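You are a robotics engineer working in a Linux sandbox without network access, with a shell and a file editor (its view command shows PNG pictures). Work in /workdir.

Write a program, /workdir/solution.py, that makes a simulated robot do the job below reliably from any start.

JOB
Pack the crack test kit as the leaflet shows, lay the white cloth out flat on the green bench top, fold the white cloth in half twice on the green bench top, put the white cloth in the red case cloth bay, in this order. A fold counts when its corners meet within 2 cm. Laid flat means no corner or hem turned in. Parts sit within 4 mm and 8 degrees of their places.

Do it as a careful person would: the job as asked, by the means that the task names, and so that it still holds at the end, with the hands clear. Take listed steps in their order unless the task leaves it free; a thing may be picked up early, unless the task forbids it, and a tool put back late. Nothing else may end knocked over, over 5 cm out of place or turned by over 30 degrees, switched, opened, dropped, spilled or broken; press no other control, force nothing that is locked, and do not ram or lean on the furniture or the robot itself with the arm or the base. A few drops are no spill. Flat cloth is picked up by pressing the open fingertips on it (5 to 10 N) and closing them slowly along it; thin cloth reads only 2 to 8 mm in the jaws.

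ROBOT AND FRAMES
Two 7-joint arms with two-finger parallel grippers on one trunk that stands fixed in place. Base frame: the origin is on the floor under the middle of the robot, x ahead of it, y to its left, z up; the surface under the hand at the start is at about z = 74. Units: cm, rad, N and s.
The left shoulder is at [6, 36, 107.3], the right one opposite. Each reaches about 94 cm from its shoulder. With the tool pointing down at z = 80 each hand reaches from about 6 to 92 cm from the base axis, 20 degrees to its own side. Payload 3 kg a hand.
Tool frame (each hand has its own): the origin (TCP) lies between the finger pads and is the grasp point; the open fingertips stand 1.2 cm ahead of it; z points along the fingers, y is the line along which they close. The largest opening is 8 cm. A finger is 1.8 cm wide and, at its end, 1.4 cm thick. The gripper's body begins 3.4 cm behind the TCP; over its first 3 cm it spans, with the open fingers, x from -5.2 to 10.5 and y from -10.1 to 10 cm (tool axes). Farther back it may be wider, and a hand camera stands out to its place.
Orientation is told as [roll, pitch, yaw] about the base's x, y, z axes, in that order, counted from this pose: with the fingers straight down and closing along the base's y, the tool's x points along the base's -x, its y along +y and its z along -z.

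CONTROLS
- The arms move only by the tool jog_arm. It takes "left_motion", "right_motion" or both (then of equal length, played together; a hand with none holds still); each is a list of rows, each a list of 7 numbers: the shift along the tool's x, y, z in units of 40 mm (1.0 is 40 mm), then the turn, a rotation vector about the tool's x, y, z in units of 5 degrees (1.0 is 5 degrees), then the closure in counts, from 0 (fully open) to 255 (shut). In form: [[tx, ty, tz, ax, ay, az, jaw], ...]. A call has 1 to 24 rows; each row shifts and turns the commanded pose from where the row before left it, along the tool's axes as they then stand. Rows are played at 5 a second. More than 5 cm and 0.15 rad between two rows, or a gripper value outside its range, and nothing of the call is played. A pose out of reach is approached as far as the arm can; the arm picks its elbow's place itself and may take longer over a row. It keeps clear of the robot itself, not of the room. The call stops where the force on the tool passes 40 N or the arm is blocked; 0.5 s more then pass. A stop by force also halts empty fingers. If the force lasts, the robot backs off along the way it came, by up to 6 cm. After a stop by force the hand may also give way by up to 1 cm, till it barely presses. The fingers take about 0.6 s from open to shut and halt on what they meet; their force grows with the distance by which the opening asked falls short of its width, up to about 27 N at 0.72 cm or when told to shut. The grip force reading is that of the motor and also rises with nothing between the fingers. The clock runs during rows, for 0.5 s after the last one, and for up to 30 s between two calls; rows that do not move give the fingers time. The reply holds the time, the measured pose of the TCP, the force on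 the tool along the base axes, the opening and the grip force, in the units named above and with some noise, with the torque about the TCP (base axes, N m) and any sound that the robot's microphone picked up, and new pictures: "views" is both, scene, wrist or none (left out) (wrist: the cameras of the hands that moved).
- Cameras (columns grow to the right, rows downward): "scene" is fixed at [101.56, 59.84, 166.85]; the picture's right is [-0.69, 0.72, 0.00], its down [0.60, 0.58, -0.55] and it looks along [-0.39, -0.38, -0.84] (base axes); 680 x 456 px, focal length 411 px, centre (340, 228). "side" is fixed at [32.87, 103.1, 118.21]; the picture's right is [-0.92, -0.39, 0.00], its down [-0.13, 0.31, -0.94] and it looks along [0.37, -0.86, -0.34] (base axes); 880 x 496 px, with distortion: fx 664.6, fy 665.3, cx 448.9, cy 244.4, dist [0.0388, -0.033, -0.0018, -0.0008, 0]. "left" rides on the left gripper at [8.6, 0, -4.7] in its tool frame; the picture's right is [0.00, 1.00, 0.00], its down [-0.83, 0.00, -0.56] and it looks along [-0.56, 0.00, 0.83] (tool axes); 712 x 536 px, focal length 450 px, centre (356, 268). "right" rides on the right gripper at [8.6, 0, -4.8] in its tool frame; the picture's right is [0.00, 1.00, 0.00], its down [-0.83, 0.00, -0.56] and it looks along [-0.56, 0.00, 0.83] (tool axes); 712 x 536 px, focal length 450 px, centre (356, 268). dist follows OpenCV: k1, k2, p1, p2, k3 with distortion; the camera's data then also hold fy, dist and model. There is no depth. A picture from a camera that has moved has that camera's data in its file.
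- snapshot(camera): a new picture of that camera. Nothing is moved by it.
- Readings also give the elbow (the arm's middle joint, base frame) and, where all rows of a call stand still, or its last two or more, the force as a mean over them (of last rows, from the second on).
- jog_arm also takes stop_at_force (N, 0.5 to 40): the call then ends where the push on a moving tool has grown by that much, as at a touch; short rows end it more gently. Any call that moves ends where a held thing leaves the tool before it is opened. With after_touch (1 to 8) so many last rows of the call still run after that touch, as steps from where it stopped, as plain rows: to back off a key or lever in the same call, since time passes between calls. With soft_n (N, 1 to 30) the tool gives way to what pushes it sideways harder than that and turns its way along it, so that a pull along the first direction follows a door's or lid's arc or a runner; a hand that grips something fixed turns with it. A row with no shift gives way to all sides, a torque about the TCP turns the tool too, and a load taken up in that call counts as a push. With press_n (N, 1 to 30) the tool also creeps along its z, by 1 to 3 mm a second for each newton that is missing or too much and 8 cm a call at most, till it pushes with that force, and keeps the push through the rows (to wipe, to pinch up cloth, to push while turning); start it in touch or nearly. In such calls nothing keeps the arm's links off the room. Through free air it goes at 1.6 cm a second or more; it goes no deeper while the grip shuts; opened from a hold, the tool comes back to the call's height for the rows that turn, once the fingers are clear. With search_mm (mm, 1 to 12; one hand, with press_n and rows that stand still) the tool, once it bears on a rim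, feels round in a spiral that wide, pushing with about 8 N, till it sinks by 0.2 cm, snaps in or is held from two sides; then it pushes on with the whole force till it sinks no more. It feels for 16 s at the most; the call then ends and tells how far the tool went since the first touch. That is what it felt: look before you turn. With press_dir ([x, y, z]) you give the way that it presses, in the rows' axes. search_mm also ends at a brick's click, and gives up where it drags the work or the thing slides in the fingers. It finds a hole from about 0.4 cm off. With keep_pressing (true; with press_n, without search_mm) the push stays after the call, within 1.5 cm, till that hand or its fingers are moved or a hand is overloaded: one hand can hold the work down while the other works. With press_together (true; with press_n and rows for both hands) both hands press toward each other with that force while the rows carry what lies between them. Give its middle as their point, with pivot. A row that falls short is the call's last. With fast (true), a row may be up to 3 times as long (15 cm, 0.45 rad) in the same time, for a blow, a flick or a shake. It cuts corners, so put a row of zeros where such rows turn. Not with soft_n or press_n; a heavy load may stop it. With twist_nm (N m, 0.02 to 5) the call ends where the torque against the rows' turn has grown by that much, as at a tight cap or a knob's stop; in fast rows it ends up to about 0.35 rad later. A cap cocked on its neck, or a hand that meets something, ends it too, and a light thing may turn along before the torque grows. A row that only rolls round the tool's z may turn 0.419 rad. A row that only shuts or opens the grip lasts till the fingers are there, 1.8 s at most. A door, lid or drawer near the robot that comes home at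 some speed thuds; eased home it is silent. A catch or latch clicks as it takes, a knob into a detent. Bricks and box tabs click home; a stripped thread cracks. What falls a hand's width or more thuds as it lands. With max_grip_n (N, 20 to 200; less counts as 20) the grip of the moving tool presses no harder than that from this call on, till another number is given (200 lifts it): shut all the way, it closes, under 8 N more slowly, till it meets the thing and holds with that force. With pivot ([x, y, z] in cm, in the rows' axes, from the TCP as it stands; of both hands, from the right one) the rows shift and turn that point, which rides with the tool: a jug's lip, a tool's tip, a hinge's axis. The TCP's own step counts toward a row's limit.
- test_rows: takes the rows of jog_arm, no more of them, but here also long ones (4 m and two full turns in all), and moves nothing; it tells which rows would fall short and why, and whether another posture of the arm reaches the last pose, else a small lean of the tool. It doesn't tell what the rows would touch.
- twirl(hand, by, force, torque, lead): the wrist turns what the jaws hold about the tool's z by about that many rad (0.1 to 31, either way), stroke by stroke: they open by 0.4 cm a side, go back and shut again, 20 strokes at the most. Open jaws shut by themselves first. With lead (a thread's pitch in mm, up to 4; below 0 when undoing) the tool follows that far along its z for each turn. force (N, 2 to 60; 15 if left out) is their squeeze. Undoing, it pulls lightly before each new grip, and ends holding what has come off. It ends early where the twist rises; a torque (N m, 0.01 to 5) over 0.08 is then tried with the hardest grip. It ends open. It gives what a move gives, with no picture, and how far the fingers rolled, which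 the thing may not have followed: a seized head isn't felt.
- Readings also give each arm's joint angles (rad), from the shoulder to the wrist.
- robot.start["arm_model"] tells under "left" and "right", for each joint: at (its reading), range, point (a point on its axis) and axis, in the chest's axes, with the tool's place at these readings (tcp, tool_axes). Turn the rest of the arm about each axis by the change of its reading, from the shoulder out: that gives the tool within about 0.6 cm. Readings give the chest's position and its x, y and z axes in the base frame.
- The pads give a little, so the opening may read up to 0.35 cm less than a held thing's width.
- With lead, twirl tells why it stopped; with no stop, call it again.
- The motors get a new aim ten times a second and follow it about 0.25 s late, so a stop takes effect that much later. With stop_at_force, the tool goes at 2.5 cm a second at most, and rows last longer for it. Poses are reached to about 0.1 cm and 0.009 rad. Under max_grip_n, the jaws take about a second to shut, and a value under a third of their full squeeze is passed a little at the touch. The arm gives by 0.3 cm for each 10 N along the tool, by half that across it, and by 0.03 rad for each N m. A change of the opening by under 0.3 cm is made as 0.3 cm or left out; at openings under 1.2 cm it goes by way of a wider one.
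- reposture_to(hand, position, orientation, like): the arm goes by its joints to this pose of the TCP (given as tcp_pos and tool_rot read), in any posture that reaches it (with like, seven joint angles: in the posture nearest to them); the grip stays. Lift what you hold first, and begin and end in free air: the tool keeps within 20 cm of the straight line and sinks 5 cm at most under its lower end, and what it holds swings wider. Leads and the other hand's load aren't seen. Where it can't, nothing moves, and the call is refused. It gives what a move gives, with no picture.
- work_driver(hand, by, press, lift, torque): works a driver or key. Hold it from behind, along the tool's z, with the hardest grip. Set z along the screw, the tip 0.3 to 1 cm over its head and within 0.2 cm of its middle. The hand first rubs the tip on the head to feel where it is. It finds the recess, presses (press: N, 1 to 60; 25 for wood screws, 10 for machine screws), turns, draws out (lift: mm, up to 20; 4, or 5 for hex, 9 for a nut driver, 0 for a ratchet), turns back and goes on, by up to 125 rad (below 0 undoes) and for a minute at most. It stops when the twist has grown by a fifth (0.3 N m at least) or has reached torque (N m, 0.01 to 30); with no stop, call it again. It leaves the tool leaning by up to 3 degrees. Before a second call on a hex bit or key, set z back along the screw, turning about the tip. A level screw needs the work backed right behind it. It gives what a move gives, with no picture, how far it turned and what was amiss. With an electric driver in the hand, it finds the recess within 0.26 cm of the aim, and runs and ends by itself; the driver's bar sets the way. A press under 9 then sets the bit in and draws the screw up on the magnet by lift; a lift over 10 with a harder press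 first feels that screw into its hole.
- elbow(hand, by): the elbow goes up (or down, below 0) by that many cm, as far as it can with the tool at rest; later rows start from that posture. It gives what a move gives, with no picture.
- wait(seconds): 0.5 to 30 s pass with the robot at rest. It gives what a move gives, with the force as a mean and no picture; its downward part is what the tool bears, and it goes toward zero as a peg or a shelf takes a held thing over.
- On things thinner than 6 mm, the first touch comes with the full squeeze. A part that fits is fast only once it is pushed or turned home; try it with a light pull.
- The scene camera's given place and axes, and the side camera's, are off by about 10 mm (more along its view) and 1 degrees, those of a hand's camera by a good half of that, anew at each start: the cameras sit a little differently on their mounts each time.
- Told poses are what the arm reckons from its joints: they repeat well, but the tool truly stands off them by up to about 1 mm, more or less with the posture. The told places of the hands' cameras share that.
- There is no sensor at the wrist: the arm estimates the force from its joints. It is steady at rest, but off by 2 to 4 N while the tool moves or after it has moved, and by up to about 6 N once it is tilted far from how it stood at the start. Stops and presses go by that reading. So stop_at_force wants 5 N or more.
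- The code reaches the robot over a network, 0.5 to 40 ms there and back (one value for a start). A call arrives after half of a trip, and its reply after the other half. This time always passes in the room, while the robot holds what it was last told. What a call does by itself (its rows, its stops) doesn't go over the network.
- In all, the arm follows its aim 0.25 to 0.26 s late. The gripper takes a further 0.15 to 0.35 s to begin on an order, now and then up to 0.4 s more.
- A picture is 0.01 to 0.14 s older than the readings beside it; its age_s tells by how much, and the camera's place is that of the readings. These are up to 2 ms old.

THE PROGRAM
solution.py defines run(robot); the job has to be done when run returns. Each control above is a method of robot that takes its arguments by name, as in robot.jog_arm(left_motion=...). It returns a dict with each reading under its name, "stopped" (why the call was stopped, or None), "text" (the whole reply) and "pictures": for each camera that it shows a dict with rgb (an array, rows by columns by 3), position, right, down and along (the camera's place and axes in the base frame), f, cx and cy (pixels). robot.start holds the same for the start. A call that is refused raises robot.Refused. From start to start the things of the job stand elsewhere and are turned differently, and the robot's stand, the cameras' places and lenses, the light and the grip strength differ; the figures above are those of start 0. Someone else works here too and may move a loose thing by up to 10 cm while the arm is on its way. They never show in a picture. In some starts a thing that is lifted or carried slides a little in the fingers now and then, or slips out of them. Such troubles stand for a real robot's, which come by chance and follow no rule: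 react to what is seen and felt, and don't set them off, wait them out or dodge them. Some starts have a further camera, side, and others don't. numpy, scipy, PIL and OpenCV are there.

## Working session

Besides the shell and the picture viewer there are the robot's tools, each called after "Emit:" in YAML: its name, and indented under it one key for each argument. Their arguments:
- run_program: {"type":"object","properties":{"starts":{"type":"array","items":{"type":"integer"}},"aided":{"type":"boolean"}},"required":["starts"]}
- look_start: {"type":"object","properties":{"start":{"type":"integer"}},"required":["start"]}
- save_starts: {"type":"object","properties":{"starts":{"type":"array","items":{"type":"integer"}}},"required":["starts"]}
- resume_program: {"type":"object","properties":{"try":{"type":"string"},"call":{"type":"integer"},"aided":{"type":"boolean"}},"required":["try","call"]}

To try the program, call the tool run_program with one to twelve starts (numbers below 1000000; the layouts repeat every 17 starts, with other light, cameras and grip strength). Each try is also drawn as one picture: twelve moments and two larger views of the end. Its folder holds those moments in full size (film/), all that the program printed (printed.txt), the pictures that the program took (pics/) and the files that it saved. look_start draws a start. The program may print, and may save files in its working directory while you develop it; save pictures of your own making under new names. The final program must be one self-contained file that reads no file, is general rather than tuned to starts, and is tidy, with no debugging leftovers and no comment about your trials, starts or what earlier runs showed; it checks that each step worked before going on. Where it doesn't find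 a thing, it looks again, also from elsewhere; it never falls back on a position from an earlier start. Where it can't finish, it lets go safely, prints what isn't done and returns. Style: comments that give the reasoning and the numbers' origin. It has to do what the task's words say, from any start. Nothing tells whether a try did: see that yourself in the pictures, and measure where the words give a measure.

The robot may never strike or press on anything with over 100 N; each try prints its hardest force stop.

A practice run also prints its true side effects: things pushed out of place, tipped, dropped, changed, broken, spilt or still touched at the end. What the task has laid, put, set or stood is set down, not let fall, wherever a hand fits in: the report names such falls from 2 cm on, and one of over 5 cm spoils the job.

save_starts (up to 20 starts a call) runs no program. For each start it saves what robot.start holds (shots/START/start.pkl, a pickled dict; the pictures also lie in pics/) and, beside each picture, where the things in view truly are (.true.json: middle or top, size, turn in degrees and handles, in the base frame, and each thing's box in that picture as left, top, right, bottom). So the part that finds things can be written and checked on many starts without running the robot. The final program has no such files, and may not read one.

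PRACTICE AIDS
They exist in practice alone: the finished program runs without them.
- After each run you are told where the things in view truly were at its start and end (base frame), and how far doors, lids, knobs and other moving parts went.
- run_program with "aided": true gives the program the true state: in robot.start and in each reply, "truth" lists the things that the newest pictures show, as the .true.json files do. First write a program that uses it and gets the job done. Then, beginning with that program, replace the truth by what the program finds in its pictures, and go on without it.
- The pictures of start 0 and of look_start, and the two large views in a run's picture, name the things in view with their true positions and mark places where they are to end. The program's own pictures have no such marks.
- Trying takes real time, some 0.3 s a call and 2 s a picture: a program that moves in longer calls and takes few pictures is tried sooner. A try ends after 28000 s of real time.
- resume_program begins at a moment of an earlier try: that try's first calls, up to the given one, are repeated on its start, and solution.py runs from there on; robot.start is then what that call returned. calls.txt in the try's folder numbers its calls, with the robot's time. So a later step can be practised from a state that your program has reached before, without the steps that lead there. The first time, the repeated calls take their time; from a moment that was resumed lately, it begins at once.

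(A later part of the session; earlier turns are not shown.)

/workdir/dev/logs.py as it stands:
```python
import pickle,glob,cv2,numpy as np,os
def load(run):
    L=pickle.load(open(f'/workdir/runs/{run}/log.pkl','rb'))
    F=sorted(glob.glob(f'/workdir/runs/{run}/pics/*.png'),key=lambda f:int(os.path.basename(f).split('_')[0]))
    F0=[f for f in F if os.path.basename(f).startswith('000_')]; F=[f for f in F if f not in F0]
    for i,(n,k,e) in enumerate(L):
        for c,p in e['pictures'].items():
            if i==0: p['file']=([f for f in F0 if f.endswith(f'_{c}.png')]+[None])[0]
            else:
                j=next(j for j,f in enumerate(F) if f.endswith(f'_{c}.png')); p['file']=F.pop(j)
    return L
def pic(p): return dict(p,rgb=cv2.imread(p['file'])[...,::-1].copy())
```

```bash
cd /workdir && cat dev/m6_pack.py dev/m7_sheet.py; cat tools/cc.py tools/shot.py tools/build.sh
```

```text
# ---------------------------------------------------------------- packing

def grasps(w, hand, part, tilt, gap, yaws=None):
    """The usable hand poses on a part, with their cost. tilt is the fingers' tilt when the part stands."""
    kind = part.kind
    # The gripper's body begins 3.4 cm behind the TCP; the part's upper rim stays 0.3 cm short of it.
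    depth = min(kind.depth - 0.5 * abs(math.sin(tilt)), (3.1 - max(kind.width / 2, min(kind.half_length, 2.4)) * abs(math.sin(tilt))) / math.cos(tilt))
    p = part.foot + part.axes[:, 2] * (kind.height - depth)
    if not part.upright:
        # A lying part is taken with the hand leaning over its top, so that a forward swing stands it up.
        yaws = math.atan2(part.axes[1, 2], part.axes[0, 2]) + 2 * math.pi * np.arange(-1, 2)
        tilt, p = max(tilt - math.pi / 2, -0.8), p + UP * max(1.75 - kind.width / 2, 0)
    elif kind.half_length:
        yaws = part.yaw + math.pi * np.arange(-2, 3)
    else:
        yaws = np.arange(-4.1, 4.1, 0.2)
    # In a pocket the fingertips stay above the foam.
    p[2] = max(p[2], part.foot[2] + part.sunk + 0.35 + FINGERTIP * math.cos(tilt) + 0.9 * abs(math.sin(tilt)))
    poses = [Pose(p, yaw, tilt, gap=gap) for yaw in yaws]
    postures = Postures(hand, poses)
    clearance = postures.clearance([other.column for other in w.others(kind)] + w.leaflet)
    usable = (postures.spare > 0) & (Postures(hand, [q.moved(UP * 12) for q in poses]).spare > 0)
    usable &= (postures.clearance(w.case.columns) > 0.1) & (clearance > 0.3)
    bearing = math.atan2(*(p - SHOULDER[hand])[1::-1])
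    return [(3 * max(0, 2 - room) ** 2 + 0.3 * abs(q.yaw - bearing), q) for q, room, ok in zip(poses, clearance, usable) if ok]


def plan_transfer(w, hand, part, goal):
    """The cheapest (cost, pose to take the part, pose to put it at the goal), or None.
    Tilt costs, since it lowers the wrist and the camera toward the other parts."""
    best = None
    # A squat part rights itself from a small lean, so it needs less than the whole quarter turn.
    stand_up = np.arange(0.55 if part.kind.height < 5 else 0.8, 1.3, 0.1)
    for tilt in sorted(np.arange(-3, 7) * 0.15, key=abs) if part.upright else stand_up:
        if best and 2 * abs(tilt) > best[0]:
            break
        takes, puts = grasps(w, hand, part, tilt, part.kind.width + 1.6), grasps(w, hand, goal, tilt, part.kind.width + 0.8)
        options = [(a + b + 0.3 * abs(take.yaw - put.yaw) + 2 * abs(tilt) + 0.3 * (tilt < 0), take, put) for a, take in takes for b, put in puts]
        best = min(options + ([best] if best else []), key=lambda option: option[0], default=None)
    return best


def free_spot(w, kind):
    """The part standing on bare bench beside the case, well away from the others."""
    spots = np.array([at(w.case.xy(xy), BENCH_Z) for xy in lattice(np.arange(-12, 13, 2.0), np.arange(-42, -23, 2.0))])
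    around = np.vstack([circle(radius, 0, np.arange(12) * math.pi / 6)[0] for radius in (2, 4.5)])
    bare = agreement(w.overview, lambda eye: [("bench", spots[:, None] + around)])[0]
    room = np.min([column.distance(spots) for column in w.obstacles(kind.name)], axis=0)
    merit = np.minimum(room, 12) + 30 * bare - 0.15 * np.linalg.norm(spots[:, :2] - w.case.xy((-2, -30)), axis=1)
    return Part(kind, spots[merit.argmax()], np.eye(3))


def carried_along(part, before, after):
    """The part after the frame (origin, axes) that holds it has moved."""
    turn = after[1] @ before[1].T
    return replace(part, foot=after[0] + turn @ (part.foot - before[0]), axes=turn @ part.axes, sunk=0.0)


def find_in_fingers(view, expected, gain, may_swing):
    """The held part in the picture, and its support. It may have slid down, or, taken lying, swung
    between the pads; that is believed only where the support is better by the given gain."""
    hand, fit = view.hand_pose, lambda part: part.fitted([view], (0.15, 0.15, 0.3, 0.01, 0.01, 0.03), reaches=(0.4, 0.2, 0.1))
    unmoved, support = fit(expected)
    if support < 0.85:
        guesses = [replace(expected, foot=expected.foot - UP * slide) for slide in (0.8, 1.5, 2.2, 2.9) if slide < expected.kind.depth + 1]
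        guesses += [carried_along(expected, (hand.p, np.eye(3)), (hand.p, Rotation.from_rotvec(swing * hand.axes[:, 1]).as_matrix()))
                    for swing in (-0.45, -0.3, -0.15, 0.15, 0.3, 0.45) if may_swing]
        moved, its_support = max(map(fit, guesses), key=lambda found: found[1])
        if its_support > max(support + gain, FOUND) and (may_swing or np.linalg.norm((moved.foot - expected.foot)[:2]) < 0.6):
            return moved, its_support
    return unmoved, support


def let_go(w, hand, gap):
    """Opens the fingers and draws them straight up."""
    w.arms.set_gap(hand, min(gap, 8.0))
    w.arms.move(hand, w.arms.aim[hand].moved(UP * 6), step=2)


def take(w, hand, part, grasp):
    """Takes the part, looking at it twice on the way down. Returns it as held and that view, or None."""
    arms, kind = w.arms, part.kind
    hover = grasp.moved(UP * 6).but(gap=8.0)
    if w.go(hand, hover):
        return None
    seen, support = part.fitted([w.look(hand)], screens=w.others(kind), reaches=(1.0, 0.5, 0.25, 0.1))
    if support < FOUND or np.linalg.norm(seen.foot - part.foot) > 1.3:
        return None
    w.parts[kind.name] = seen
    if kind.half_length or not part.upright:
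        grasp = grasp.but(p=carried_along(replace(part, foot=grasp.p), part.frame, seen.frame).foot, yaw=grasp.yaw + wrap(seen.yaw - part.yaw))
    else:
        grasp = grasp.moved(seen.foot - part.foot)
    if arms.move(hand, grasp.moved(UP * 4.5), grasp, step=1.5, stop_at_force=8):
        arms.move(hand, hover)
        return None
    again, support = seen.fitted([w.look(hand)], (0.3, 0.3, 0, 0, 0, 0), w.others(kind), (0.4, 0.2, 0.1))
    if support < 0.3 or np.linalg.norm(again.foot - seen.foot) > 0.6:
        arms.move(hand, hover)
        return None
    arms.set_gap(hand, 0.0)
    down = arms.measured(hand)
    if abs(arms.width(hand) - kind.width) < 0.5 and not arms.move(hand, grasp.but(gap=0.0).moved(UP * (3 + part.sunk)), step=1):
        view = w.look(hand)
        expected = carried_along(seen, (down.p, down.axes), (view.hand_pose.p, view.hand_pose.axes))
        held, support = find_in_fingers(view, expected, 0.1, not part.upright)
        if support > 0.3 and (not part.upright or np.linalg.norm(held.foot - expected.foot) < 0.7):
            return held, view
    # It is not held as it should be: it goes back down before the fingers open.
    if arms.width(hand) > 1:
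        arms.move(hand, grasp.but(gap=0.0), step=0.25, stop_at_force=6)
    let_go(w, hand, kind.width + 2.5)
    return None


def pose_for(held, hand_pose, foot, pose):
    """The pose, turned as given, that brings the held part's foot there."""
    return pose.but(p=foot - pose.axes @ hand_pose.axes.T @ (held.foot - hand_pose.p), gap=0.0)


# A pocket leaves a part 0.1 to 0.15 cm of play. Where it meets the rim, it is tried in rings around the aim.
TRIAL_OFFSETS = [np.zeros(3)] + [at(radius * heading(math.pi + 2 * math.pi * step / count), 0)
                                 for radius, count in ((0.22, 6), (0.45, 9)) for step in sorted(range(count), key=lambda i: min(i, count - i))]


def lower_into(w, hand, held, hand_pose, goal, put):
    """Lowers the held part from above the goal. Returns whether it went in."""
    arms = w.arms
    seated = pose_for(held, hand_pose, goal.foot, put).p[2]
    # Down to the floor, or as far as the fingertips may go.
    lowest, over = max(seated - 0.3, put.p[2] - 0.1 if goal.sunk else 0.0), seated + goal.sunk + 0.5
    for offset in TRIAL_OFFSETS:
        arms.move(hand, pose_for(held, hand_pose, goal.foot + offset, put).at_height(over), step=1.2, stop_at_force=6)
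        # The joints stick by about 0.1 cm, which is all the play there is, so the readings close the loop.
        for _ in range(3):
            now = arms.measured(hand)
            error = at(pose_for(held, hand_pose, goal.foot + offset, now).p - now.p, 0)
            if np.linalg.norm(error) < 0.06:
                break
            arms.move(hand, arms.aim[hand].moved(0.7 * error))
        arms.move(hand, arms.aim[hand].at_height(lowest), step=0.25, stop_at_force=6)
        # A part that has slid a little in the fingers reaches the floor early.
        reached = arms.measured(hand).p[2]
        if not goal.sunk or reached < max(seated + 1.4, lowest + 0.25):
            return True
        over = reached + 0.6
        arms.move(hand, arms.aim[hand].at_height(over))
        if arms.width(hand) < 1:
            break
    return False


def transfer(w, hand, part, goal, grasp, put):
    """Takes the part and sets it at the goal. Returns whether it is seen there afterwards."""
    arms, kind = w.arms, part.kind
    taken = take(w, hand, part, grasp)
    if not taken:
        return False
    held, view = taken
    for _ in range(4):
        pose = view.hand_pose
        # The hand makes up for how the part leans or is turned in it.
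        own = carried_along(held, (pose.p, pose.axes), (pose.p, put.axes))
        lean = math.atan2(own.axes[:2, 2] @ heading(put.yaw), own.axes[2, 2])
        put = put.but(tilt=put.tilt + lean * (abs(lean) > 0.03 and kind.height > 5),
                      yaw=put.yaw + wrap(goal.yaw - own.yaw, math.pi) * bool(kind.half_length))
        # 3 cm over the rim the pocket shows in front of the part, and a slide does no harm.
        over = pose_for(held, pose, goal.foot + UP * (goal.sunk + 3), put)
        corners = np.vstack([rectangle(max(kind.half_length, kind.radius), kind.radius, z, 3)[0] for z in (0, kind.height / 2)])
        load = (held.foot + corners @ held.axes.T - pose.p) @ pose.axes
        stopped = w.travel(hand, over, load, without=kind.name)
        if arms.width(hand) < 1:
            let_go(w, hand, 8.0)
            return False
        if stopped:
            arms.move(hand, arms.aim[hand].moved(UP * 4))
        before, view = view, w.look(hand)
        held = carried_along(held, before.frame(), view.frame())
        seen, _ = find_in_fingers(view, held, 0.15, not part.upright)
        slipped = np.linalg.norm(seen.foot - held.foot) > 0.9
        if slipped:
            held = seen
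        if stopped or slipped:
            continue
        if goal.sunk:
            case, support = w.case.fitted([view], w.others(kind) + [held])
            if support < 0.4:
                break
            if support > 0.7:
                goal = replace(goal, foot=at(case.xy(w.pockets[kind.name]), Case.FLOOR))
        if lower_into(w, hand, held, view.hand_pose, goal, put):
            let_go(w, hand, kind.width + 0.8)
            w.parts[kind.name] = goal
            return is_there(goal, [w.look(hand)], w.others(kind))
    # It does not go in, or the case is not where it was: the part is stood on the bench again.
    spot, put = free_spot(w, kind), put.but(gap=0.0)
    w.travel(hand, pose_for(held, view.hand_pose, spot.foot + UP * 3, put), load, without=kind.name)
    lower_into(w, hand, held, view.hand_pose, spot, put)
    let_go(w, hand, kind.width + 1.6)
    w.parts[kind.name] = spot
    w.follow_case()
    return False


def find_again(w, kind):
    """After a mishap a part may be near where it was last, in its pocket, or anywhere else."""
    last, home, others = w.parts[kind.name], w.home(kind), w.others(kind)
    for part in [home] if last.sunk else [last, home]:
        views = [w.look_at("left", part.foot[:2], 36, yaw) for yaw in (-0.3, -1.5)]
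        if not part.sunk:
            part = part.fitted(views, screens=others, reaches=(1.0, 0.5, 0.25, 0.1))[0]
        if is_there(part, views, others):
            w.parts[kind.name] = part
            return
    w.find_parts([part.kind for part in w.parts.values() if not part.sunk or part.kind == kind])


def pack_part(w, kind):
    for _ in range(9):
        part, goal, hand = w.parts[kind.name], w.home(kind), "left"
        if part.sunk:
            return
        plan = plan_transfer(w, hand, part, goal) if part.upright else None
        if not plan or plan[0] > 5:
            # From an awkward place, or lying, it is first stood where the left hand can take it well.
            spot = free_spot(w, kind)
            relays = [(plan_transfer(w, either, part, spot), either) for either in HANDS]
            relays = [(relay[0], relay, either) for relay, either in relays if relay and (not plan or relay[0] < plan[0] - 2)]
            if relays and (not part.upright or np.linalg.norm(spot.foot - part.foot) > 4):
                (_, plan, hand), goal = min(relays, key=lambda relay: relay[0]), spot
        if not plan:
            raise Unfinished(f"no hand can get at the {kind.name}")
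        if not transfer(w, hand, part, goal, *plan[1:]):
            find_again(w, kind)
    raise Unfinished(f"the {kind.name} is not in its pocket")


def is_gone(part, view):
    """Whether the picture shows bare bench where the part should be."""
    low, high, *_ = part.kind.sections[0]
    spots = part.foot + np.outer(np.linspace(low + 0.5, high - 0.5, 5), part.axes[:, 2])
    return view.read(view.project(spots), "bench").mean() > 0.5


def pack(w):
    for _ in range(3):
        for kind in KINDS:
            loose = [part for part in w.parts.values() if not part.sunk]
            if 0 < len(loose) < len(KINDS):
                # Someone may have moved a part meanwhile.
                view = w.look_at("left", np.mean([part.foot[:2] for part in loose], axis=0), 46, -1.3)
                if any(is_gone(part, view) for part in loose):
                    w.find_parts([part.kind for part in loose])
            pack_part(w, kind)
        views = w.follow_case()
        for kind in KINDS:
            if not is_there(w.home(kind), views, w.others(kind)):
                find_again(w, kind)
        if all(part.sunk for part in w.parts.values()):
            return
    raise Unfinished("the parts do not stay in their pockets")


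# ---------------------------------------------------------------- seeing the cloth

CLOTH_SIDE = 37.0
STRIPE = 0.85
CELL = 0.1


def left_of(v):
    return np.array([-v[1], v[0]])


def bearing_of(v):
    return math.atan2(v[1], v[0])


def line_through(points):
    line = cv2.fitLine(points.astype(np.float32), cv2.DIST_HUBER, 0.1, 0.01, 0.01).ravel().astype(float)
    return line[2:], line[:2]


def crossing(first, second):
    (p, u), (q, v) = first, second
    return p + u * ((q - p) @ left_of(v)) / (u @ left_of(v))


@dataclass(frozen=True)
class Corner:
    """A corner of the cloth's outline, the ways its two legs run, and how unlike a true corner it is."""
    xy: np.ndarray
    legs: tuple
    doubt: float


class Sheet:
    """The cloth from above. The pictures are projected on the level z between the places low and high,
    each spot from the one that sees it most steeply; the cloth is the largest pale patch off the columns."""

    def __init__(self, views, low, high, z, columns=()):
        self.low = np.array(low)
        xs, ys = (np.arange(a, b, CELL) for a, b in zip(low, high))
        spots = lattice(xs, ys, [z]).reshape(len(xs), len(ys), 3)
        steepest, cover, self.light, self.blue = np.zeros((4, len(xs), len(ys)), np.float32)
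        for view in views:
            pixels = np.clip(view.project(spots), -9, 9999).astype(np.float32)
            pale = (1 - view.map("bench")) * (1 - view.map("red")) * (1 - view.map("dark"))
            free, pale, tones = (cv2.remap(layer, pixels, None, cv2.INTER_LINEAR) for layer in (view.map("free"), pale, view.tones))
            steep = (free > 0.99) * unit(view.eye - spots)[..., 2]
            better = steep > steepest
            steepest[better], cover[better] = steep[better], pale[better]
            self.light[better], self.blue[better] = tones[better, 2], tones[better, 1] - tones[better, 0]
        coarse = spots[::5, ::5]
        taken = np.min([np.ones(coarse.shape[:2])] + [column.distance(coarse) for column in columns], axis=0) < 0.4
        cover[np.kron(taken, np.ones((5, 5), bool))[:len(xs), :len(ys)]] = 0
        patches, _ = ndimage.label(ndimage.binary_opening(cv2.GaussianBlur(cover, (0, 0), 1) > 0.5, iterations=2))
        self.mask = ndimage.binary_fill_holes(patches == 1 + np.bincount(patches.ravel(), minlength=2)[1:].argmax())
        self.area = self.mask.sum() * CELL ** 2
        # Less than half the twice folded cloth is no cloth.
        self.found = self.area > CLOTH_SIDE ** 2 / 8
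        self.whole = self.found and not (ndimage.binary_dilation(self.mask, iterations=4) & (steepest == 0)).any()
        if self.found:
            contour = max(cv2.findContours(self.mask.astype(np.uint8), cv2.RETR_EXTERNAL, cv2.CHAIN_APPROX_NONE)[0], key=len)
            ring = ndimage.gaussian_filter1d(self.low + CELL * contour[:, 0, ::-1], 1.5, axis=0, mode="wrap")
            run = np.r_[0, np.cumsum(np.linalg.norm(np.diff(ring, axis=0), axis=1))]
            self.outline = np.transpose([np.interp(np.arange(0, run[-1], CELL), run, ring[:, i]) for i in (0, 1)])
            self.middle = self.low + CELL * np.argwhere(self.mask).mean(0)
            self.depth = CELL * ndimage.distance_transform_edt(self.mask)

    def read(self, layer, xy):
        return ndimage.map_coordinates(layer, np.moveaxis((xy - self.low) / CELL, -1, 0), order=1)

    def profile(self, layer, xy, along, steps):
        """The layer along a line through xy, as a mean over 1.2 cm across it."""
        return self.read(layer, xy + steps[:, None, None] * along + np.linspace(-0.6, 0.6, 7)[:, None] * left_of(along)).mean(1)

    def edge(self, xy, outward):
        """How far outward from xy the cloth ends; 0 where no edge is seen within 4 cm."""
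        steps = np.arange(-4, 4.01, CELL / 2)
        covered = self.profile(self.mask.astype(float), xy, outward, steps) > 0.5
        return steps[covered].max() if covered.any() and not covered[-1] else 0.0

    def stripe(self, xy, along):
        """How far along from xy the middle of the nearest blue stripe lies."""
        steps = np.arange(-4, 4.01, CELL / 2)
        blue = ndimage.gaussian_filter1d(self.profile(self.blue, xy, along, steps), STRIPE / CELL)
        return steps[np.argmax(np.where(np.abs(steps) < 2.5, blue, -9))]

    def inner_spots(self, depth):
        """Spots 1 cm apart that lie at least this far inside the outline."""
        return self.low + np.argwhere(self.depth[::10, ::10] > depth) * 10 * CELL

    def corners(self):
        """The outline's corners, the likeliest first. A true corner is square, its hems are straight and
        the pattern runs along them; where a crease meets a hem, that hem runs slantwise into the corner."""
        ring, reach, corners = self.outline, round(3.5 / CELL), []
        ahead, back = (unit(np.roll(ring, shift, 0) - ring) for shift in (-reach, reach))
        sharpness = np.where(self.read(self.depth, ring + ahead + back) > 0, dot(ahead, back), -1)
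        for index in np.flatnonzero((sharpness > -0.6) & (sharpness == ndimage.maximum_filter1d(sharpness, reach, mode="wrap"))):
            sides = [ring[(index + way * np.arange(6, reach)) % len(ring)] for way in (1, -1)]
            lines = [line_through(side) for side in sides]
            legs = tuple(u * np.sign(u @ (p - ring[index])) for p, u in lines)
            if abs(legs[0] @ legs[1]) < 0.7:
                xy, steps = crossing(*lines), np.arange(0.5, 3.7, 0.2)
                light = self.read(self.light, xy + steps[:, None, None] * legs[0] + steps[:, None] * legs[1])
                slantwise = (light - light.mean(0) - light.mean(1)[:, None] + light.mean()).std()
                crooked = max(np.std((side - p) @ left_of(u)) for side, (p, u) in zip(sides, lines))
                corners.append(Corner(xy, legs, abs(legs[0] @ legs[1]) / 0.3 + slantwise / 0.03 + crooked / 0.1))
        return sorted(corners, key=lambda corner: corner.doubt)

    def quad(self, angle):
        """The four sides' crossings, near left, near right, far right and far left for one who faces about
        the heading angle, and the heading that is truly square to the cloth."""
        middle, _, degrees = cv2.minAreaRect(self.outline.astype(np.float32))
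        angle += wrap(math.radians(degrees) - angle, math.pi / 2)
        local = (self.outline - middle) @ turn_z(angle)[:2, :2]
        local /= np.abs(local).max(0)
        lines = [line_through(self.outline[(local[:, axis] * sign > 0) & (np.abs(local[:, 1 - axis]) < np.minimum(0.8, np.abs(local[:, axis])))])
                 for axis, sign in ((1, 1), (0, -1), (1, -1), (0, 1))]
        corners = np.array([crossing(lines[i], lines[(i + 1) % 4]) for i in range(4)])
        return corners, bearing_of(corners[2] + corners[3] - corners[0] - corners[1])

    def misfit(self, angle, depth, width):
        """By how much its sides are shorter and longer than those of a rectangle, and its corners blunt."""
        corners = self.quad(angle)[0]
        excess = np.linalg.norm(corners - np.roll(corners, -1, 0), axis=1) - [width, depth, width, depth]
        return -excess.min(), excess.max(), np.linalg.norm(self.outline - corners[:, None], axis=2).min(1).max()
"""cc.py run a b: compact two-hand listing with the cloth's corners"""
import sys,pickle,glob,numpy as np
run,a,b=sys.argv[1].replace('_','_start'),int(sys.argv[2]),int(sys.argv[3]); H=sys.argv[4] if len(sys.argv)>4 else 'lr'
L=pickle.load(open(f'/workdir/runs/{run}/log.pkl','rb'))
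f=lambda v:'('+' '.join('%.1f'%x for x in v)+')'
for i in range(a,min(b+1,len(L))):
    n,k,e=L[i]
    if n=='snapshot': print(i,'snap',k['camera']); continue
    s='%d %d%s t%.0f'%(i,max([len(v) for x,v in k.items() if 'motion' in x]+[0]),'p' if 'press_n' in k else '',e.get('t',0))
    for h in ('left','right'):
        if h[0] in H and h+'_tcp_pos' in e: s+=' %s%s r%.2f w%.2f F%.0f'%(h[0].upper(),f(e[h+'_tcp_pos']),e[h+'_tool_rot'][0],e[h+'_width'],e[h+'_wrist_force'][2])
    for t in e.get('truth') or []:
        if t['name']=='white cloth': s+=' '+''.join(c+f(p) for c,p in zip('ABCD',t['own_corners']))
    print(s+(' STOP' if e.get('stopped') else '')+(' SHORT' if 'reach' in e.get('text','') else ''))
"""shot.py out cols scale run:call ... -> montage of the pictures of these calls, prints cloth truth"""
import sys; sys.path.insert(0,'/workdir/dev')
from logs import *
out,cols,scale=sys.argv[1],int(sys.argv[2]),float(sys.argv[3]); ims=[]; cache={}
for a in sys.argv[4:]:
    r,cs=a.split(':')
    if r not in cache: cache[r]=load(os.path.basename(glob.glob('/workdir/runs/'+r.replace('_','_start'))[0]))
    L=cache[r]
    for c in cs.split(','):
        i=int(c)
        while i>0 and not L[i][2]['pictures']: i-=1
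        for p in L[i][2]['pictures'].values():
            im=cv2.resize(cv2.imread(p['file']),(int(712*scale),int(536*scale)),interpolation=cv2.INTER_AREA); cv2.putText(im,'%s:%d'%(r,i),(3,14),0,.5,(0,255,255),1); ims.append(im)
        if os.environ.get('T'):
            for t in L[i][2].get('truth') or []:
                if t['name'].endswith(os.environ['T']): print(r,i,t.get('own_corners') or t['centre'],t.get('lies_open',t.get('tilt')),t.get('top_z',''))
ims+=[ims[0]*0]*(-len(ims)%cols)
cv2.imwrite(out,np.vstack([np.hstack(ims[i:i+cols]) for i in range(0,len(ims),cols)]))
#!/bin/bash
cd /workdir; cat dev/m[0-9]*_*.py dev/t_log.py ${1:-dev/t1.py} > solution.py; python -m pyflakes solution.py 2>/dev/null | head; python -c "import solution"
```

```bash
cd /workdir && python -c "import mujoco" 2>&1 | tail -1; nproc; ls runs | tail -30 | tr '\n' ' '; echo; python tools/cc.py 052_2 0 30; echo; python tools/cc.py 054_53 196 226; grep -h CLOTH runs/054_start*/notes.txt | cut -c1-200
```

```text
2
047_start34 047_start35 047_start37 047_start38 047_start39 047_start42 047_start44 047_start45 047_start46 047_start48 047_start49 047_start50 048_start2 049_start2 050_start2 051_start2 052_start2 053_start2 054_start51 054_start52 054_start53 054_start54 054_start55 054_start56 054_start59 054_start61 054_start62 054_start65 054_start66 054_start67 
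0 0 t284 L(74.8 -2.9 78.9) r0.04 w0.34 F0 R(74.5 -18.0 78.9) r-0.00 w0.67 F-0 A(42.3 -19.0 74.3)B(75.8 -19.5 76.5)C(75.3 -19.6 76.2)D(41.7 -18.6 74.1)
1 snap right
2 8 t286 L(64.2 -2.9 86.0) r0.00 w0.34 F1 R(64.4 -18.1 86.0) r-0.00 w0.67 F1 A(42.3 -19.0 74.3)B(65.6 -19.4 83.4)C(64.9 -19.5 83.1)D(41.7 -18.6 74.1)
3 13 t290 L(46.9 -2.8 77.6) r0.51 w0.34 F2 R(47.0 -18.1 77.7) r-0.50 w0.63 F0 A(42.3 -19.0 74.3)B(49.2 -19.3 75.8)C(48.9 -19.5 75.3)D(41.7 -18.6 74.1)
4 2 t296 L(46.9 -2.8 77.6) r0.51 w2.64 F2 R(47.0 -18.1 77.7) r-0.50 w2.62 F0 A(42.3 -19.0 74.3)B(49.8 -18.8 77.1)C(50.0 -18.9 76.5)D(41.7 -18.6 74.1)
5 snap right
6 3 t297 L(47.2 -2.8 77.9) r0.25 w8.00 F1 R(47.4 -18.1 78.0) r-0.25 w7.98 F0 A(42.3 -19.1 74.3)B(44.0 -19.2 77.7)C(48.0 -18.9 77.0)D(41.7 -18.8 74.1)
7 3 t298 L(47.3 -2.8 77.4) r0.00 w8.00 F1 R(47.3 -18.1 76.7) r0.00 w7.98 F1 A(42.3 -19.2 74.3)B(43.9 -19.0 77.6)C(47.9 -18.9 77.0)D(41.7 -18.8 74.1)
8 snap left
9 snap right
10 6 t300 L(43.3 -2.8 77.4) r0.00 w8.00 F0 R(43.3 -18.1 76.7) r-0.00 w7.98 F2 A(42.2 -19.1 74.2)B(42.2 -19.9 74.4)C(46.8 -18.7 77.8)D(41.6 -18.8 74.1)
11 snap left
12 snap right
13 5 t302 L(40.3 -2.8 77.4) r0.00 w8.00 F1 R(40.3 -18.1 76.7) r-0.00 w7.98 F-1 A(42.2 -19.1 74.2)B(42.2 -19.9 74.3)C(43.0 -19.7 75.7)D(41.6 -18.8 74.1)
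14 snap left
15 snap right
16 6 t304 L(36.3 -2.8 77.4) r0.00 w8.00 F2 R(36.3 -18.1 76.8) r-0.00 w7.98 F0 A(42.2 -19.1 74.2)B(42.2 -19.9 74.3)C(43.0 -19.7 75.7)D(41.6 -18.8 74.1)
17 snap left
18 snap right
19 3 t305 L(36.2 -2.7 87.9) r0.00 w8.00 F1 R(36.3 -18.1 88.0) r0.01 w7.98 F0 A(42.2 -19.1 74.2)B(42.2 -19.9 74.3)C(43.0 -19.7 75.7)D(41.6 -18.8 74.1)
20 17 t309 L(36.0 52.1 109.9) r-0.00 w8.00 F0 R(36.3 -18.0 88.0) r0.01 w7.98 F-0 A(42.2 -19.1 74.2)B(42.2 -19.9 74.3)C(43.0 -19.7 75.7)D(41.6 -18.8 74.1)
21 13 t312 L(36.0 52.1 110.0) r0.00 w8.00 F0 R(36.1 -52.1 110.0) r0.00 w7.98 F1 A(42.2 -19.1 74.2)B(42.2 -19.9 74.3)C(43.0 -19.7 75.7)D(41.6 -18.8 74.1)
22 0 t317 L(36.0 52.1 110.0) r0.00 w8.00 F-0 R(36.0 -52.0 110.0) r0.00 w7.98 F0 A(42.2 -19.1 74.2)B(42.2 -19.9 74.3)C(43.0 -19.7 75.7)D(41.6 -18.8 74.1)
23 14 t321 L(36.0 52.1 110.0) r0.00 w8.00 F-0 R(55.8 -10.5 99.2) r-0.00 w7.98 F1 A(42.2 -19.1 74.2)B(42.2 -19.9 74.3)C(43.0 -19.7 75.7)D(41.6 -18.8 74.1)
24 snap right
25 snap right

196 16 t380 L(36.0 52.0 110.0) r0.00 w8.01 F-1 R(64.8 -14.6 109.2) r-0.00 w8.01 F2 A(42.9 -25.9 74.1)B(79.6 -19.1 74.3)C(80.6 -18.7 74.1)D(43.9 -26.8 74.1)
197 snap right
198 16 t385 L(36.0 52.0 110.0) r0.00 w8.01 F0 R(77.4 -18.4 88.0) r-0.01 w3.61 F-1 A(42.9 -25.9 74.1)B(79.6 -19.1 74.3)C(80.6 -18.7 74.1)D(43.9 -26.8 74.1)
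199 20 t390 L(74.0 -3.6 88.0) r-0.00 w3.50 F-1 R(77.4 -18.4 88.0) r-0.01 w3.61 F0 A(42.9 -25.9 74.1)B(79.6 -19.1 74.3)C(80.6 -18.7 74.1)D(43.9 -26.8 74.1)
200 snap left
201 snap right
202 3 t392 L(74.3 -3.5 77.9) r-0.00 w3.50 F0 R(78.1 -18.1 77.9) r-0.00 w3.61 F0 A(42.9 -25.9 74.1)B(79.6 -19.1 74.3)C(80.6 -18.7 74.1)D(43.9 -26.8 74.1)
203 3 t393 L(74.3 -3.5 76.1) r-0.00 w3.50 F0 R(78.0 -18.2 76.1) r-0.00 w3.61 F1 A(42.9 -25.9 74.1)B(79.6 -19.1 74.3)C(80.6 -18.7 74.1)D(43.9 -26.8 74.1)
204 13p t396 L(74.5 -3.8 75.7) r0.01 w3.50 F9 R(78.1 -17.9 75.6) r0.00 w3.63 F10 A(42.9 -25.9 74.1)B(79.6 -19.0 74.3)C(80.6 -18.6 74.1)D(43.9 -26.8 74.1)
205 3p t399 L(74.6 -3.8 75.7) r0.01 w1.39 F10 R(78.1 -17.8 75.6) r-0.01 w1.34 F10 A(44.3 -25.7 74.1)B(78.6 -19.0 74.2)C(81.8 -17.9 74.1)D(45.3 -26.6 74.1)
206 3 t405 L(74.5 -3.8 75.7) r0.01 w0.62 F3 R(78.0 -17.9 75.6) r0.00 w0.24 F3 A(44.4 -25.8 74.1)B(78.3 -19.1 74.2)C(82.2 -17.7 74.1)D(45.4 -26.7 74.1)
207 3 t406 L(74.4 -3.7 77.5) r0.00 w0.62 F-1 R(78.0 -17.9 77.8) r0.00 w0.24 F-0 A(44.7 -25.8 74.1)B(78.3 -19.2 76.3)C(82.3 -17.5 74.1)D(45.7 -26.7 74.1)
208 17 t410 L(49.9 -8.9 82.0) r0.01 w0.62 F-0 R(53.0 -23.9 81.9) r0.00 w0.24 F1 A(44.7 -25.8 74.1)B(53.3 -25.1 80.4)C(58.8 -14.4 75.2)D(45.7 -26.7 74.1)
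209 snap left
210 snap right
211 9 t413 L(45.9 -9.5 77.7) r0.51 w0.59 F1 R(49.4 -24.3 77.6) r-0.51 w0.24 F1 A(44.8 -26.1 74.1)B(50.4 -25.3 76.3)C(57.4 -15.9 74.6)D(45.8 -26.9 74.1)
212 2 t415 L(45.9 -9.5 77.7) r0.51 w2.60 F1 R(49.4 -24.3 77.6) r-0.51 w2.64 F1 A(44.8 -26.1 74.1)B(50.2 -25.0 77.0)C(57.4 -16.1 74.6)D(45.8 -26.9 74.1)
213 19 t419 L(36.2 -11.8 77.6) r0.00 w8.01 F-1 R(39.6 -26.7 76.6) r-0.00 w8.01 F1 A(44.8 -26.1 74.1)B(46.6 -25.8 76.1)C(56.5 -17.0 74.5)D(45.8 -26.9 74.1)
214 3 t420 L(36.1 -11.8 88.0) r0.00 w8.01 F-1 R(39.6 -26.7 87.8) r0.00 w8.01 F0 A(44.8 -26.1 74.1)B(46.6 -25.8 76.1)C(56.5 -17.0 74.5)D(45.8 -26.9 74.1)
215 19 t425 L(36.0 52.0 109.9) r-0.00 w8.01 F-1 R(39.6 -26.7 87.8) r0.00 w8.01 F1 A(44.8 -26.1 74.1)B(46.6 -25.8 76.1)C(56.5 -17.0 74.5)D(45.8 -26.9 74.1)
216 16 t428 L(36.0 52.0 109.9) r-0.00 w8.01 F0 R(57.0 -15.8 101.3) r0.00 w8.01 F1 A(44.8 -26.1 74.1)B(46.6 -25.8 76.1)C(56.5 -17.0 74.5)D(45.8 -26.9 74.1)
217 snap right
218 13 t432 L(36.0 52.0 109.9) r-0.00 w8.01 F-0 R(36.0 -52.0 110.0) r0.00 w8.01 F-0 A(44.8 -26.1 74.1)B(46.6 -25.8 76.1)C(56.5 -17.0 74.5)D(45.8 -26.9 74.1)
219 0 t434 L(36.0 52.0 109.9) r-0.00 w8.01 F0 R(36.0 -52.0 110.0) r0.00 w8.01 F1 A(44.8 -26.1 74.1)B(46.6 -25.8 76.1)C(56.5 -17.0 74.5)D(45.8 -26.9 74.1)
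220 14 t437 L(36.0 52.0 109.9) r-0.00 w8.01 F-0 R(52.1 -15.9 88.1) r-0.00 w8.01 F1 A(44.8 -26.1 74.1)B(46.6 -25.8 76.1)C(56.5 -17.0 74.5)D(45.8 -26.9 74.1)
221 snap right
222 3 t439 L(36.0 52.0 109.9) r-0.00 w8.01 F-1 R(52.1 -15.9 78.3) r-0.00 w8.01 F1 A(44.8 -26.1 74.1)B(46.6 -25.8 76.1)C(56.5 -17.0 74.5)D(45.8 -26.9 74.1)
223 3 t440 L(36.0 52.0 109.9) r-0.00 w8.01 F-1 R(52.0 -15.8 76.4) r0.00 w8.01 F1 A(44.8 -26.1 74.1)B(46.6 -25.8 76.1)C(56.6 -16.4 74.6)D(45.8 -26.9 74.1)
224 13p t443 L(36.0 52.0 109.9) r-0.00 w8.01 F-1 R(52.1 -15.9 75.6) r-0.01 w8.01 F6 A(44.8 -26.1 74.1)B(46.6 -25.8 76.1)C(56.9 -16.5 74.6)D(45.8 -26.9 74.1)
225 14p t446 L(36.0 52.0 109.9) r-0.00 w8.01 F1 R(43.9 -8.0 75.7) r-0.00 w8.01 F6 A(52.4 -17.4 74.1)B(52.6 -15.5 76.0)C(45.6 -3.5 74.6)D(53.4 -16.5 74.1)
226 4 t448 L(36.0 52.0 109.9) r-0.00 w8.01 F-0 R(43.9 -8.1 87.8) r0.00 w8.01 F1 A(52.4 -17.4 74.1)B(52.6 -15.5 76.0)C(45.6 -3.8 74.5)D(53.4 -16.5 74.1)
[194 371s] CLOTH flat 1.00 [[39.7, 10.4, 74.1], [40.9, -26.7, 74.2], [77.7, -26.8, 74.1], [76.6, 10.2, 74.1]] 1.00 75.00
[211 418s] CLOTH strip 1.5/1.4 [[50.2, 9.9, 74.1], [49.5, -27.7, 74.3], [50.2, -28.9, 74.1], [50.2, 8.4, 74.2]] 0.52 75.40
[170 313s] CLOTH flat 0.99 [[37.2, 1.1, 74.1], [38.2, -36.1, 74.1], [75.0, -35.1, 74.1], [74.2, 1.7, 74.2]] 0.99 74.60
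[188 356s] CLOTH strip 1.4/1.1 [[45.6, 4.1, 74.1], [44.9, -33.2, 74.3], [45.1, -34.3, 74.1], [44.5, 3.2, 74.1]] 0.53 75.60
[217 428s] CLOTH square 14.8 [[44.8, -26.1, 74.1], [46.6, -25.8, 76.1], [56.5, -17.0, 74.5], [45.8, -26.9, 74.1]] 0.27 77.40
[230 463s] CLOTH turned 15.2 [[52.4, -17.4, 74.1], [52.6, -15.5, 76.0], [45.6, -3.8, 74.5], [53.4, -16.5, 74.1]] 0.26 77.30
[247 492s] CLOTH bay 4.6 [[59.2, 23.6, 74.7], [59.5, 26.5, 75.8], [60.4, 27.8, 75.0], [59.5, 23.3, 74.5]] 0.27 78.20
[205 376s] CLOTH flat 0.99 [[32.5, -4.7, 74.1], [32.9, -42.0, 74.1], [69.9, -41.3, 74.1], [69.3, -4.4, 74.1]] 0.99 74.80
[224 431s] CLOTH strip 0.9/0.9 [[40.5, -5.7, 74.1], [39.5, -43.1, 74.3], [39.8, -44.0, 74.1], [40.0, -6.5, 74.3]] 0.53 75.60
[255 508s] CLOTH square 21.2 [[41.5, -46.2, 74.2], [41.6, -44.6, 76.8], [52.4, -28.0, 75.3], [42.3, -46.3, 74.2]] 0.27 78.00
[266 535s] CLOTH turned 21.3 [[50.2, -27.0, 74.2], [48.8, -26.3, 76.8], [37.7, -9.8, 75.3], [50.6, -26.3, 74.2]] 0.26 77.90
[305 610s] CLOTH bay 22.0 [[54.8, 14.7, 74.6], [53.8, 15.3, 76.8], [42.7, 33.1, 76.3], [54.9, 14.8, 74.5]] 0.25 78.90
[165 295s] CLOTH flat 1.00 [[37.5, 5.0, 74.1], [36.6, -32.1, 74.1], [72.8, -32.9, 74.7], [74.4, 4.3, 74.2]] 1.00 75.00
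[182 346s] CLOTH strip 1.3/1.0 [[45.8, 9.5, 74.1], [44.6, -27.8, 74.3], [45.1, -28.7, 74.2], [44.7, 8.9, 74.1]] 0.53 75.60
[213 433s] CLOTH square 24.3 [[41.4, -18.6, 74.2], [40.7, -17.4, 75.6], [60.8, -4.3, 75.4], [41.0, -18.4, 74.1]] 0.26 77.70
[224 461s] CLOTH turned 24.3 [[53.8, -11.9, 74.2], [52.7, -12.6, 75.7], [38.8, 7.0, 75.3], [53.6, -12.3, 74.1]] 0.26 78.50
[251 507s] CLOTH dropped 23.2 [[59.4, 20.9, 78.1], [57.5, 20.2, 79.2], [53.4, 43.0, 74.5], [59.1, 20.6, 77.4]] 0.30 81.80
[262 523s] CLOTH dropped 21.4 [[57.1, 21.8, 77.6], [57.6, 26.6, 80.5], [53.4, 42.9, 74.5], [57.4, 21.9, 77.1]] 0.27 80.80
[273 539s] CLOTH dropped 19.9 [[57.0, 23.3, 77.5], [57.9, 28.5, 77.4], [53.4, 42.9, 74.5], [57.1, 23.3, 77.3]] 0.24 79.60
[172 309s] CLOTH flat 0.98 [[32.8, 0.8, 74.1], [33.0, -36.4, 74.1], [69.8, -35.9, 74.1], [69.7, 0.6, 74.1]] 0.98 75.10
[190 354s] CLOTH strip 3.4/2.4 [[42.4, -0.1, 74.1], [39.9, -37.6, 74.3], [40.9, -39.8, 74.1], [39.8, -2.3, 74.2]] 0.52 75.60
[221 427s] CLOTH square 19.3 [[43.4, -27.8, 74.1], [45.6, -28.0, 75.3], [56.4, -13.6, 76.0], [45.7, -29.6, 74.1]] 0.26 77.40
[234 460s] CLOTH turned 19.3 [[48.7, -22.1, 74.1], [49.3, -19.8, 75.5], [37.1, -6.7, 76.0], [51.0, -20.1, 74.1]] 0.25 77.40
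[250 492s] CLOTH bay 4.2 [[52.7, 18.8, 74.6], [53.5, 20.8, 75.9], [50.3, 20.2, 75.0], [54.4, 19.5, 74.5]] 0.26 78.00
[165 295s] CLOTH flat 1.00 [[40.7, 3.8, 74.1], [42.6, -33.7, 74.1], [79.9, -31.5, 74.1], [77.5, 5.3, 74.1]] 1.00 74.80
[183 339s] CLOTH strip 1.1/0.9 [[50.2, 4.3, 74.2], [49.4, -33.3, 74.3], [49.7, -34.1, 74.1], [49.5, 3.5, 74.3]] 0.53 75.60
```

```bash
cd /workdir && python - <<'E'
import pickle
L=pickle.load(open('runs/054_start53/log.pkl','rb'))
for t in L[-1][2].get('truth') or L[-5][2]['truth']:
    if 'cloth' in t['name']: print(t)
for n,k,e in L[::-1]:
    c=[t for t in e.get('truth') or [] if 'cloth' in t['name']]
    if c: print(c); break
E
cat dev/x1.py; ls runs/054_start53; tail -30 runs/054_start53/printed.txt
```

```text
{'name': 'white cloth', 'centre': [51.0, 34.0, 74.9], 'corners': [[60.3, 44.1, 74.8], [42.6, 42.8, 75.1], [41.3, 24.1, 75.6], [59.5, 23.3, 74.5]], 'top_z': 78.2, 'own_corners': [[59.2, 23.6, 74.7], [59.5, 26.5, 75.8], [60.4, 27.8, 75.0], [59.5, 23.3, 74.5]], 'lies_open': 0.27}
{'name': 'red case cloth bay', 'top': [50.9, 33.8, 74.4], 'size': [22.5, 23.0], 'yaw': -90.0}
[{'name': 'white cloth', 'centre': [51.0, 34.0, 74.9], 'corners': [[60.3, 44.1, 74.8], [42.6, 42.8, 75.1], [41.3, 24.1, 75.6], [59.5, 23.3, 74.5]], 'top_z': 78.2, 'own_corners': [[59.2, 23.6, 74.7], [59.5, 26.5, 75.8], [60.4, 27.8, 75.0], [59.5, 23.3, 74.5]], 'lies_open': 0.27}, {'name': 'red case cloth bay', 'top': [50.9, 33.8, 74.4], 'size': [22.5, 23.0], 'yaw': -90.0}]
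@logged
def run(robot):
    w = bare(robot, 55.5, 30); A = w.arms
    c = truth(A, 'right'); x0, y0 = c[0, :2]
    touch(w, {'right': Pose(at((x0 + 2.5, y0 + 1.5), TOUCH_Z + .3), math.pi / 2, gap=0.0)}, 5); say(A, 'pat', 'right')
    withdraw(w, ['right']); c = say(A, 'patted', 'right')
    mid = np.array([x0 + 9, y0 + 8.5]); before = w.case.xy((-7.5, -38))
    drag(w, 'left', Pose(at(mid, TOUCH_Z + .3), -math.pi / 2), before - mid, math.pi / 2)
    sh = see_cloth(w, 'left', before, 36); c = say(A, 'turned', 'left'); q, angle = sh.quad(math.pi / 2); print(q, angle)
    crease = (q[2] + q[3]) / 2 - 0.5 * left_of(heading(angle)); gap, inside = 4.2, 3.4
    P = {'left': Pose(at(crease + (gap / 2 - inside) * heading(angle), TOUCH_Z + .3), angle - math.pi / 2, gap=gap)}
    touch(w, P, 10); say(A, 'touch', 'left'); shut(w, ['left'], 10); say(A, 'shut', 'left')
    for x, y, z in [(-7.5, -28, 78), (-7.5, -20, 85), (-7.5, -9, 85), (-7.2, -2, 81.5), (-6, 5, 79), (-3.8, 11.6, 77.3)]:
        A.move('left', Pose(at(w.case.xy((x, y)), z), 0.0, gap=0.0), step=1.2); robot.snapshot(camera='side'); say(A, 'at %s' % y, 'left')
    A.set_gap('left', 2.6); withdraw(w, ['left']); see_in_bay(w); say(A, 'done')
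calls.txt
film
film.png
log.pkl
notes.txt
pics
printed.txt
solution.py
1 5 2.9 2.5 4.2 packed 230 flat 0.99 strip 1.4/1.1 square 14.8 turned 15.2 bay 4.6
```

```bash
cd /workdir && cat tools/calls.py; for s in 52 66; do echo == $s; grep -n -i "brush\|STOP" runs/054_start$s/notes.txt | cut -c1-260 | head -24; done
```

```text
import sys,pickle,glob,numpy as np
run,a,b=sys.argv[1],int(sys.argv[2]),int(sys.argv[3]); h=sys.argv[4] if len(sys.argv)>4 else 'left'; name=sys.argv[5] if len(sys.argv)>5 else None
L=pickle.load(open(glob.glob(f'/workdir/runs/{run}')[0]+'/log.pkl','rb'))
for i in range(a,min(b+1,len(L))):
    n,k,e=L[i]; o={x:y for x,y in k.items() if 'motion' not in x and x!='press_dir'}
    rows=max([len(v) for x,v in k.items() if 'motion' in x]+[0])
    s=f"{i} {n[:4]} {rows} {list(o.values()) or ''} t{e.get('t','')}"
    for hh in (['left','right'] if h=='both' else [h]):
      if hh+'_tcp_pos' in e: s+=f" {e[hh+'_tcp_pos']} {np.round(e[hh+'_tool_rot'],2).tolist()} F{e[hh+'_wrist_force']} w{e[hh+'_width']} g{e[hh+'_grip_force']}"
    if e.get('stopped'): s+=' STOP'
    for t in e.get('truth') or []:
        if name and name in t['name']: s+=f" T{t.get('own_corners') or t['centre']} {t.get('tilt',t.get('lies_open'))}"
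    print(s)
== 52
17:[24 56s] search_part  -> (brush[40.14, -16.18, 74.0]y1.03 0.90)
41:[76 140s] STOP stopped in row 17 (left hand): the force on the tool changed by as much as was asked; the commanded pose now lies on the row's line, as far along as the tool got
58:[110 188s] STOP stopped in row 4 (left hand): the force on the tool changed by as much as was asked; the commanded pose now lies on the row's line, as far along as the tool got
63:[125 207s] find_in_fingers (brush[40.12, -16.0, 76.97]y1.03 0.10 False) -> (brush[39.98, -15.98, 76.85]y1.04 0.56)
64:[125 207s] take  -> (brush[39.98, -15.98, 76.85]y1.04 -)
65:[126 210s] STOP stopped in row 10 (left hand): the held thing left the tool; the commanded pose is now the measured one
69:[142 234s] search_part  -> (brush[41.58, -4.42, 74.0]y2.28 0.94)
76:[160 271s] search_part  -> (brush[40.25, -11.42, 74.0]y2.27 0.89)
79:[167 280s] find_in_fingers (brush[40.15, -11.24, 76.97]y2.27 0.10 False) -> (brush[40.12, -11.45, 76.86]y2.28 0.52)
80:[167 280s] take  -> (brush[40.12, -11.45, 76.86]y2.28 -)
81:[168 282s] STOP stopped in row 3 (left hand): the held thing left the tool; the commanded pose is now the measured one
85:[186 318s] search_part  -> (brush[45.56, -7.66, 74.0]y2.09 0.59)
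86:[192 326s] search_part  -> (brush[45.71, -7.55, 74.0]y1.98 0.53)
87:[192 326s] search_part  -> (brush[48.26, -6.39, 75.26]y2.02 up[-0.9, -0.44, 0.0] 0.64)
91:[195 335s] STOP stopped in row 5 (left hand): the force on the tool changed by as much as was asked; the commanded pose now lies on the row's line, as far along as the tool got
98:[203 349s] STOP stopped in row 5 (left hand): the force on the tool changed by as much as was asked; the commanded pose now lies on the row's line, as far along as the tool got
105:[211 364s] STOP stopped in row 5 (left hand): the force on the tool changed by as much as was asked; the commanded pose now lies on the row's line, as far along as the tool got
112:[219 379s] STOP stopped in row 5 (left hand): the force on the tool changed by as much as was asked; the commanded pose now lies on the row's line, as far along as the tool got
119:[227 394s] STOP stopped in row 5 (left hand): the force on the tool changed by as much as was asked; the commanded pose now lies on the row's line, as far along as the tool got
126:[235 408s] STOP stopped in row 5 (left hand): the force on the tool changed by as much as was asked; the commanded pose now lies on the row's line, as far along as the tool got
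143:<run_path>.Unfinished: the brush is not in its pocket
== 66
17:[24 56s] search_part  -> (brush[70.65, 7.67, 74.0]y0.39 0.98)
24:[37 83s] STOP stopped in row 18 (left hand): the force on the tool changed by as much as was asked; the commanded pose now lies on the row's line, as far along as the tool got
57:[107 179s] STOP stopped in row 3 (left hand): the force on the tool changed by as much as was asked; the commanded pose now lies on the row's line, as far along as the tool got
66:[134 217s] search_part  -> (brush[77.47, 8.7, 74.0]y0.37 0.95)
69:[143 234s] find_in_fingers (brush[77.22, 8.73, 76.96]y0.39 0.10 False) -> (brush[77.32, 8.8, 76.87]y0.39 0.65)
70:[143 234s] take  -> (brush[77.32, 8.8, 76.87]y0.39 -)
71:[144 237s] STOP stopped in row 9 (left hand): the held thing left the tool; the commanded pose is now the measured one
75:[160 262s] search_part  -> (brush[61.95, 20.37, 74.0]y0.36 0.53)
76:[168 275s] search_part  -> (brush[61.73, 20.49, 74.0]y0.41 0.48)
77:[168 275s] search_part  -> (brush[60.64, 23.6, 75.26]y-2.77 up[0.36, -0.93, 0.0] 0.61)
81:[171 283s] STOP stopped in row 5 (left hand): the force on the tool changed by as much as was asked; the commanded pose now lies on the row's line, as far along as the tool got
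88:[179 296s] STOP stopped in row 5 (left hand): the force on the tool changed by as much as was asked; the commanded pose now lies on the row's line, as far along as the tool got
95:[187 307s] STOP stopped in row 5 (left hand): the force on the tool changed by as much as was asked; the commanded pose now lies on the row's line, as far along as the tool got
102:[195 319s] STOP stopped in row 5 (left hand): the force on the tool changed by as much as was asked; the commanded pose now lies on the row's line, as far along as the tool got
109:[203 331s] STOP stopped in row 5 (left hand): the force on the tool changed by as much as was asked; the commanded pose now lies on the row's line, as far along as the tool got
116:[211 344s] STOP stopped in row 5 (left hand): the force on the tool changed by as much as was asked; the commanded pose now lies on the row's line, as far along as the tool got
123:[219 356s] STOP stopped in row 5 (left hand): the force on the tool changed by as much as was asked; the commanded pose now lies on the row's line, as far along as the tool got
140:<run_path>.Unfinished: the brush is not in its pocket
```

```bash
cd /workdir && tail -22 runs/054_start55/notes.txt | cut -c1-260
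```

```text
[89 166s] find_in_fingers (torch[59.65, 18.71, 79.37] 0.15 False) -> (torch[59.72, 18.71, 79.26] 0.78)
[89 166s] Case.fitted  -> (case[55.56, 30.05] -0.003 0.95)
[94 173s] STOP stopped in row 10 (left hand): the force on the tool changed by as much as was asked; the commanded pose now lies on the row's line, as far along as the tool got
[94 173s] lower_into  -> True
[97 175s] is_there  -> True
[97 175s] transfer  -> True
[99 178s] plan_transfer  -> None
[99 178s] plan_transfer  -> None
[99 178s] Traceback (most recent call last):
  File "solution.py", line 1871, in run
    try: go(LOG)
         ~~^^^^^
  File "solution.py", line 1896, in run
    pack(w); LOG.line += 'packed %d' % LOG.t
    ~~~~^^^
  File "solution.py", line 1177, in pack
    pack_part(w, kind)
    ~~~~~~~~~^^^^^^^^^
  File "solution.py", line 1155, in pack_part
    raise Unfinished(f"no hand can get at the {kind.name}")
<run_path>.Unfinished: no hand can get at the magnifier
```

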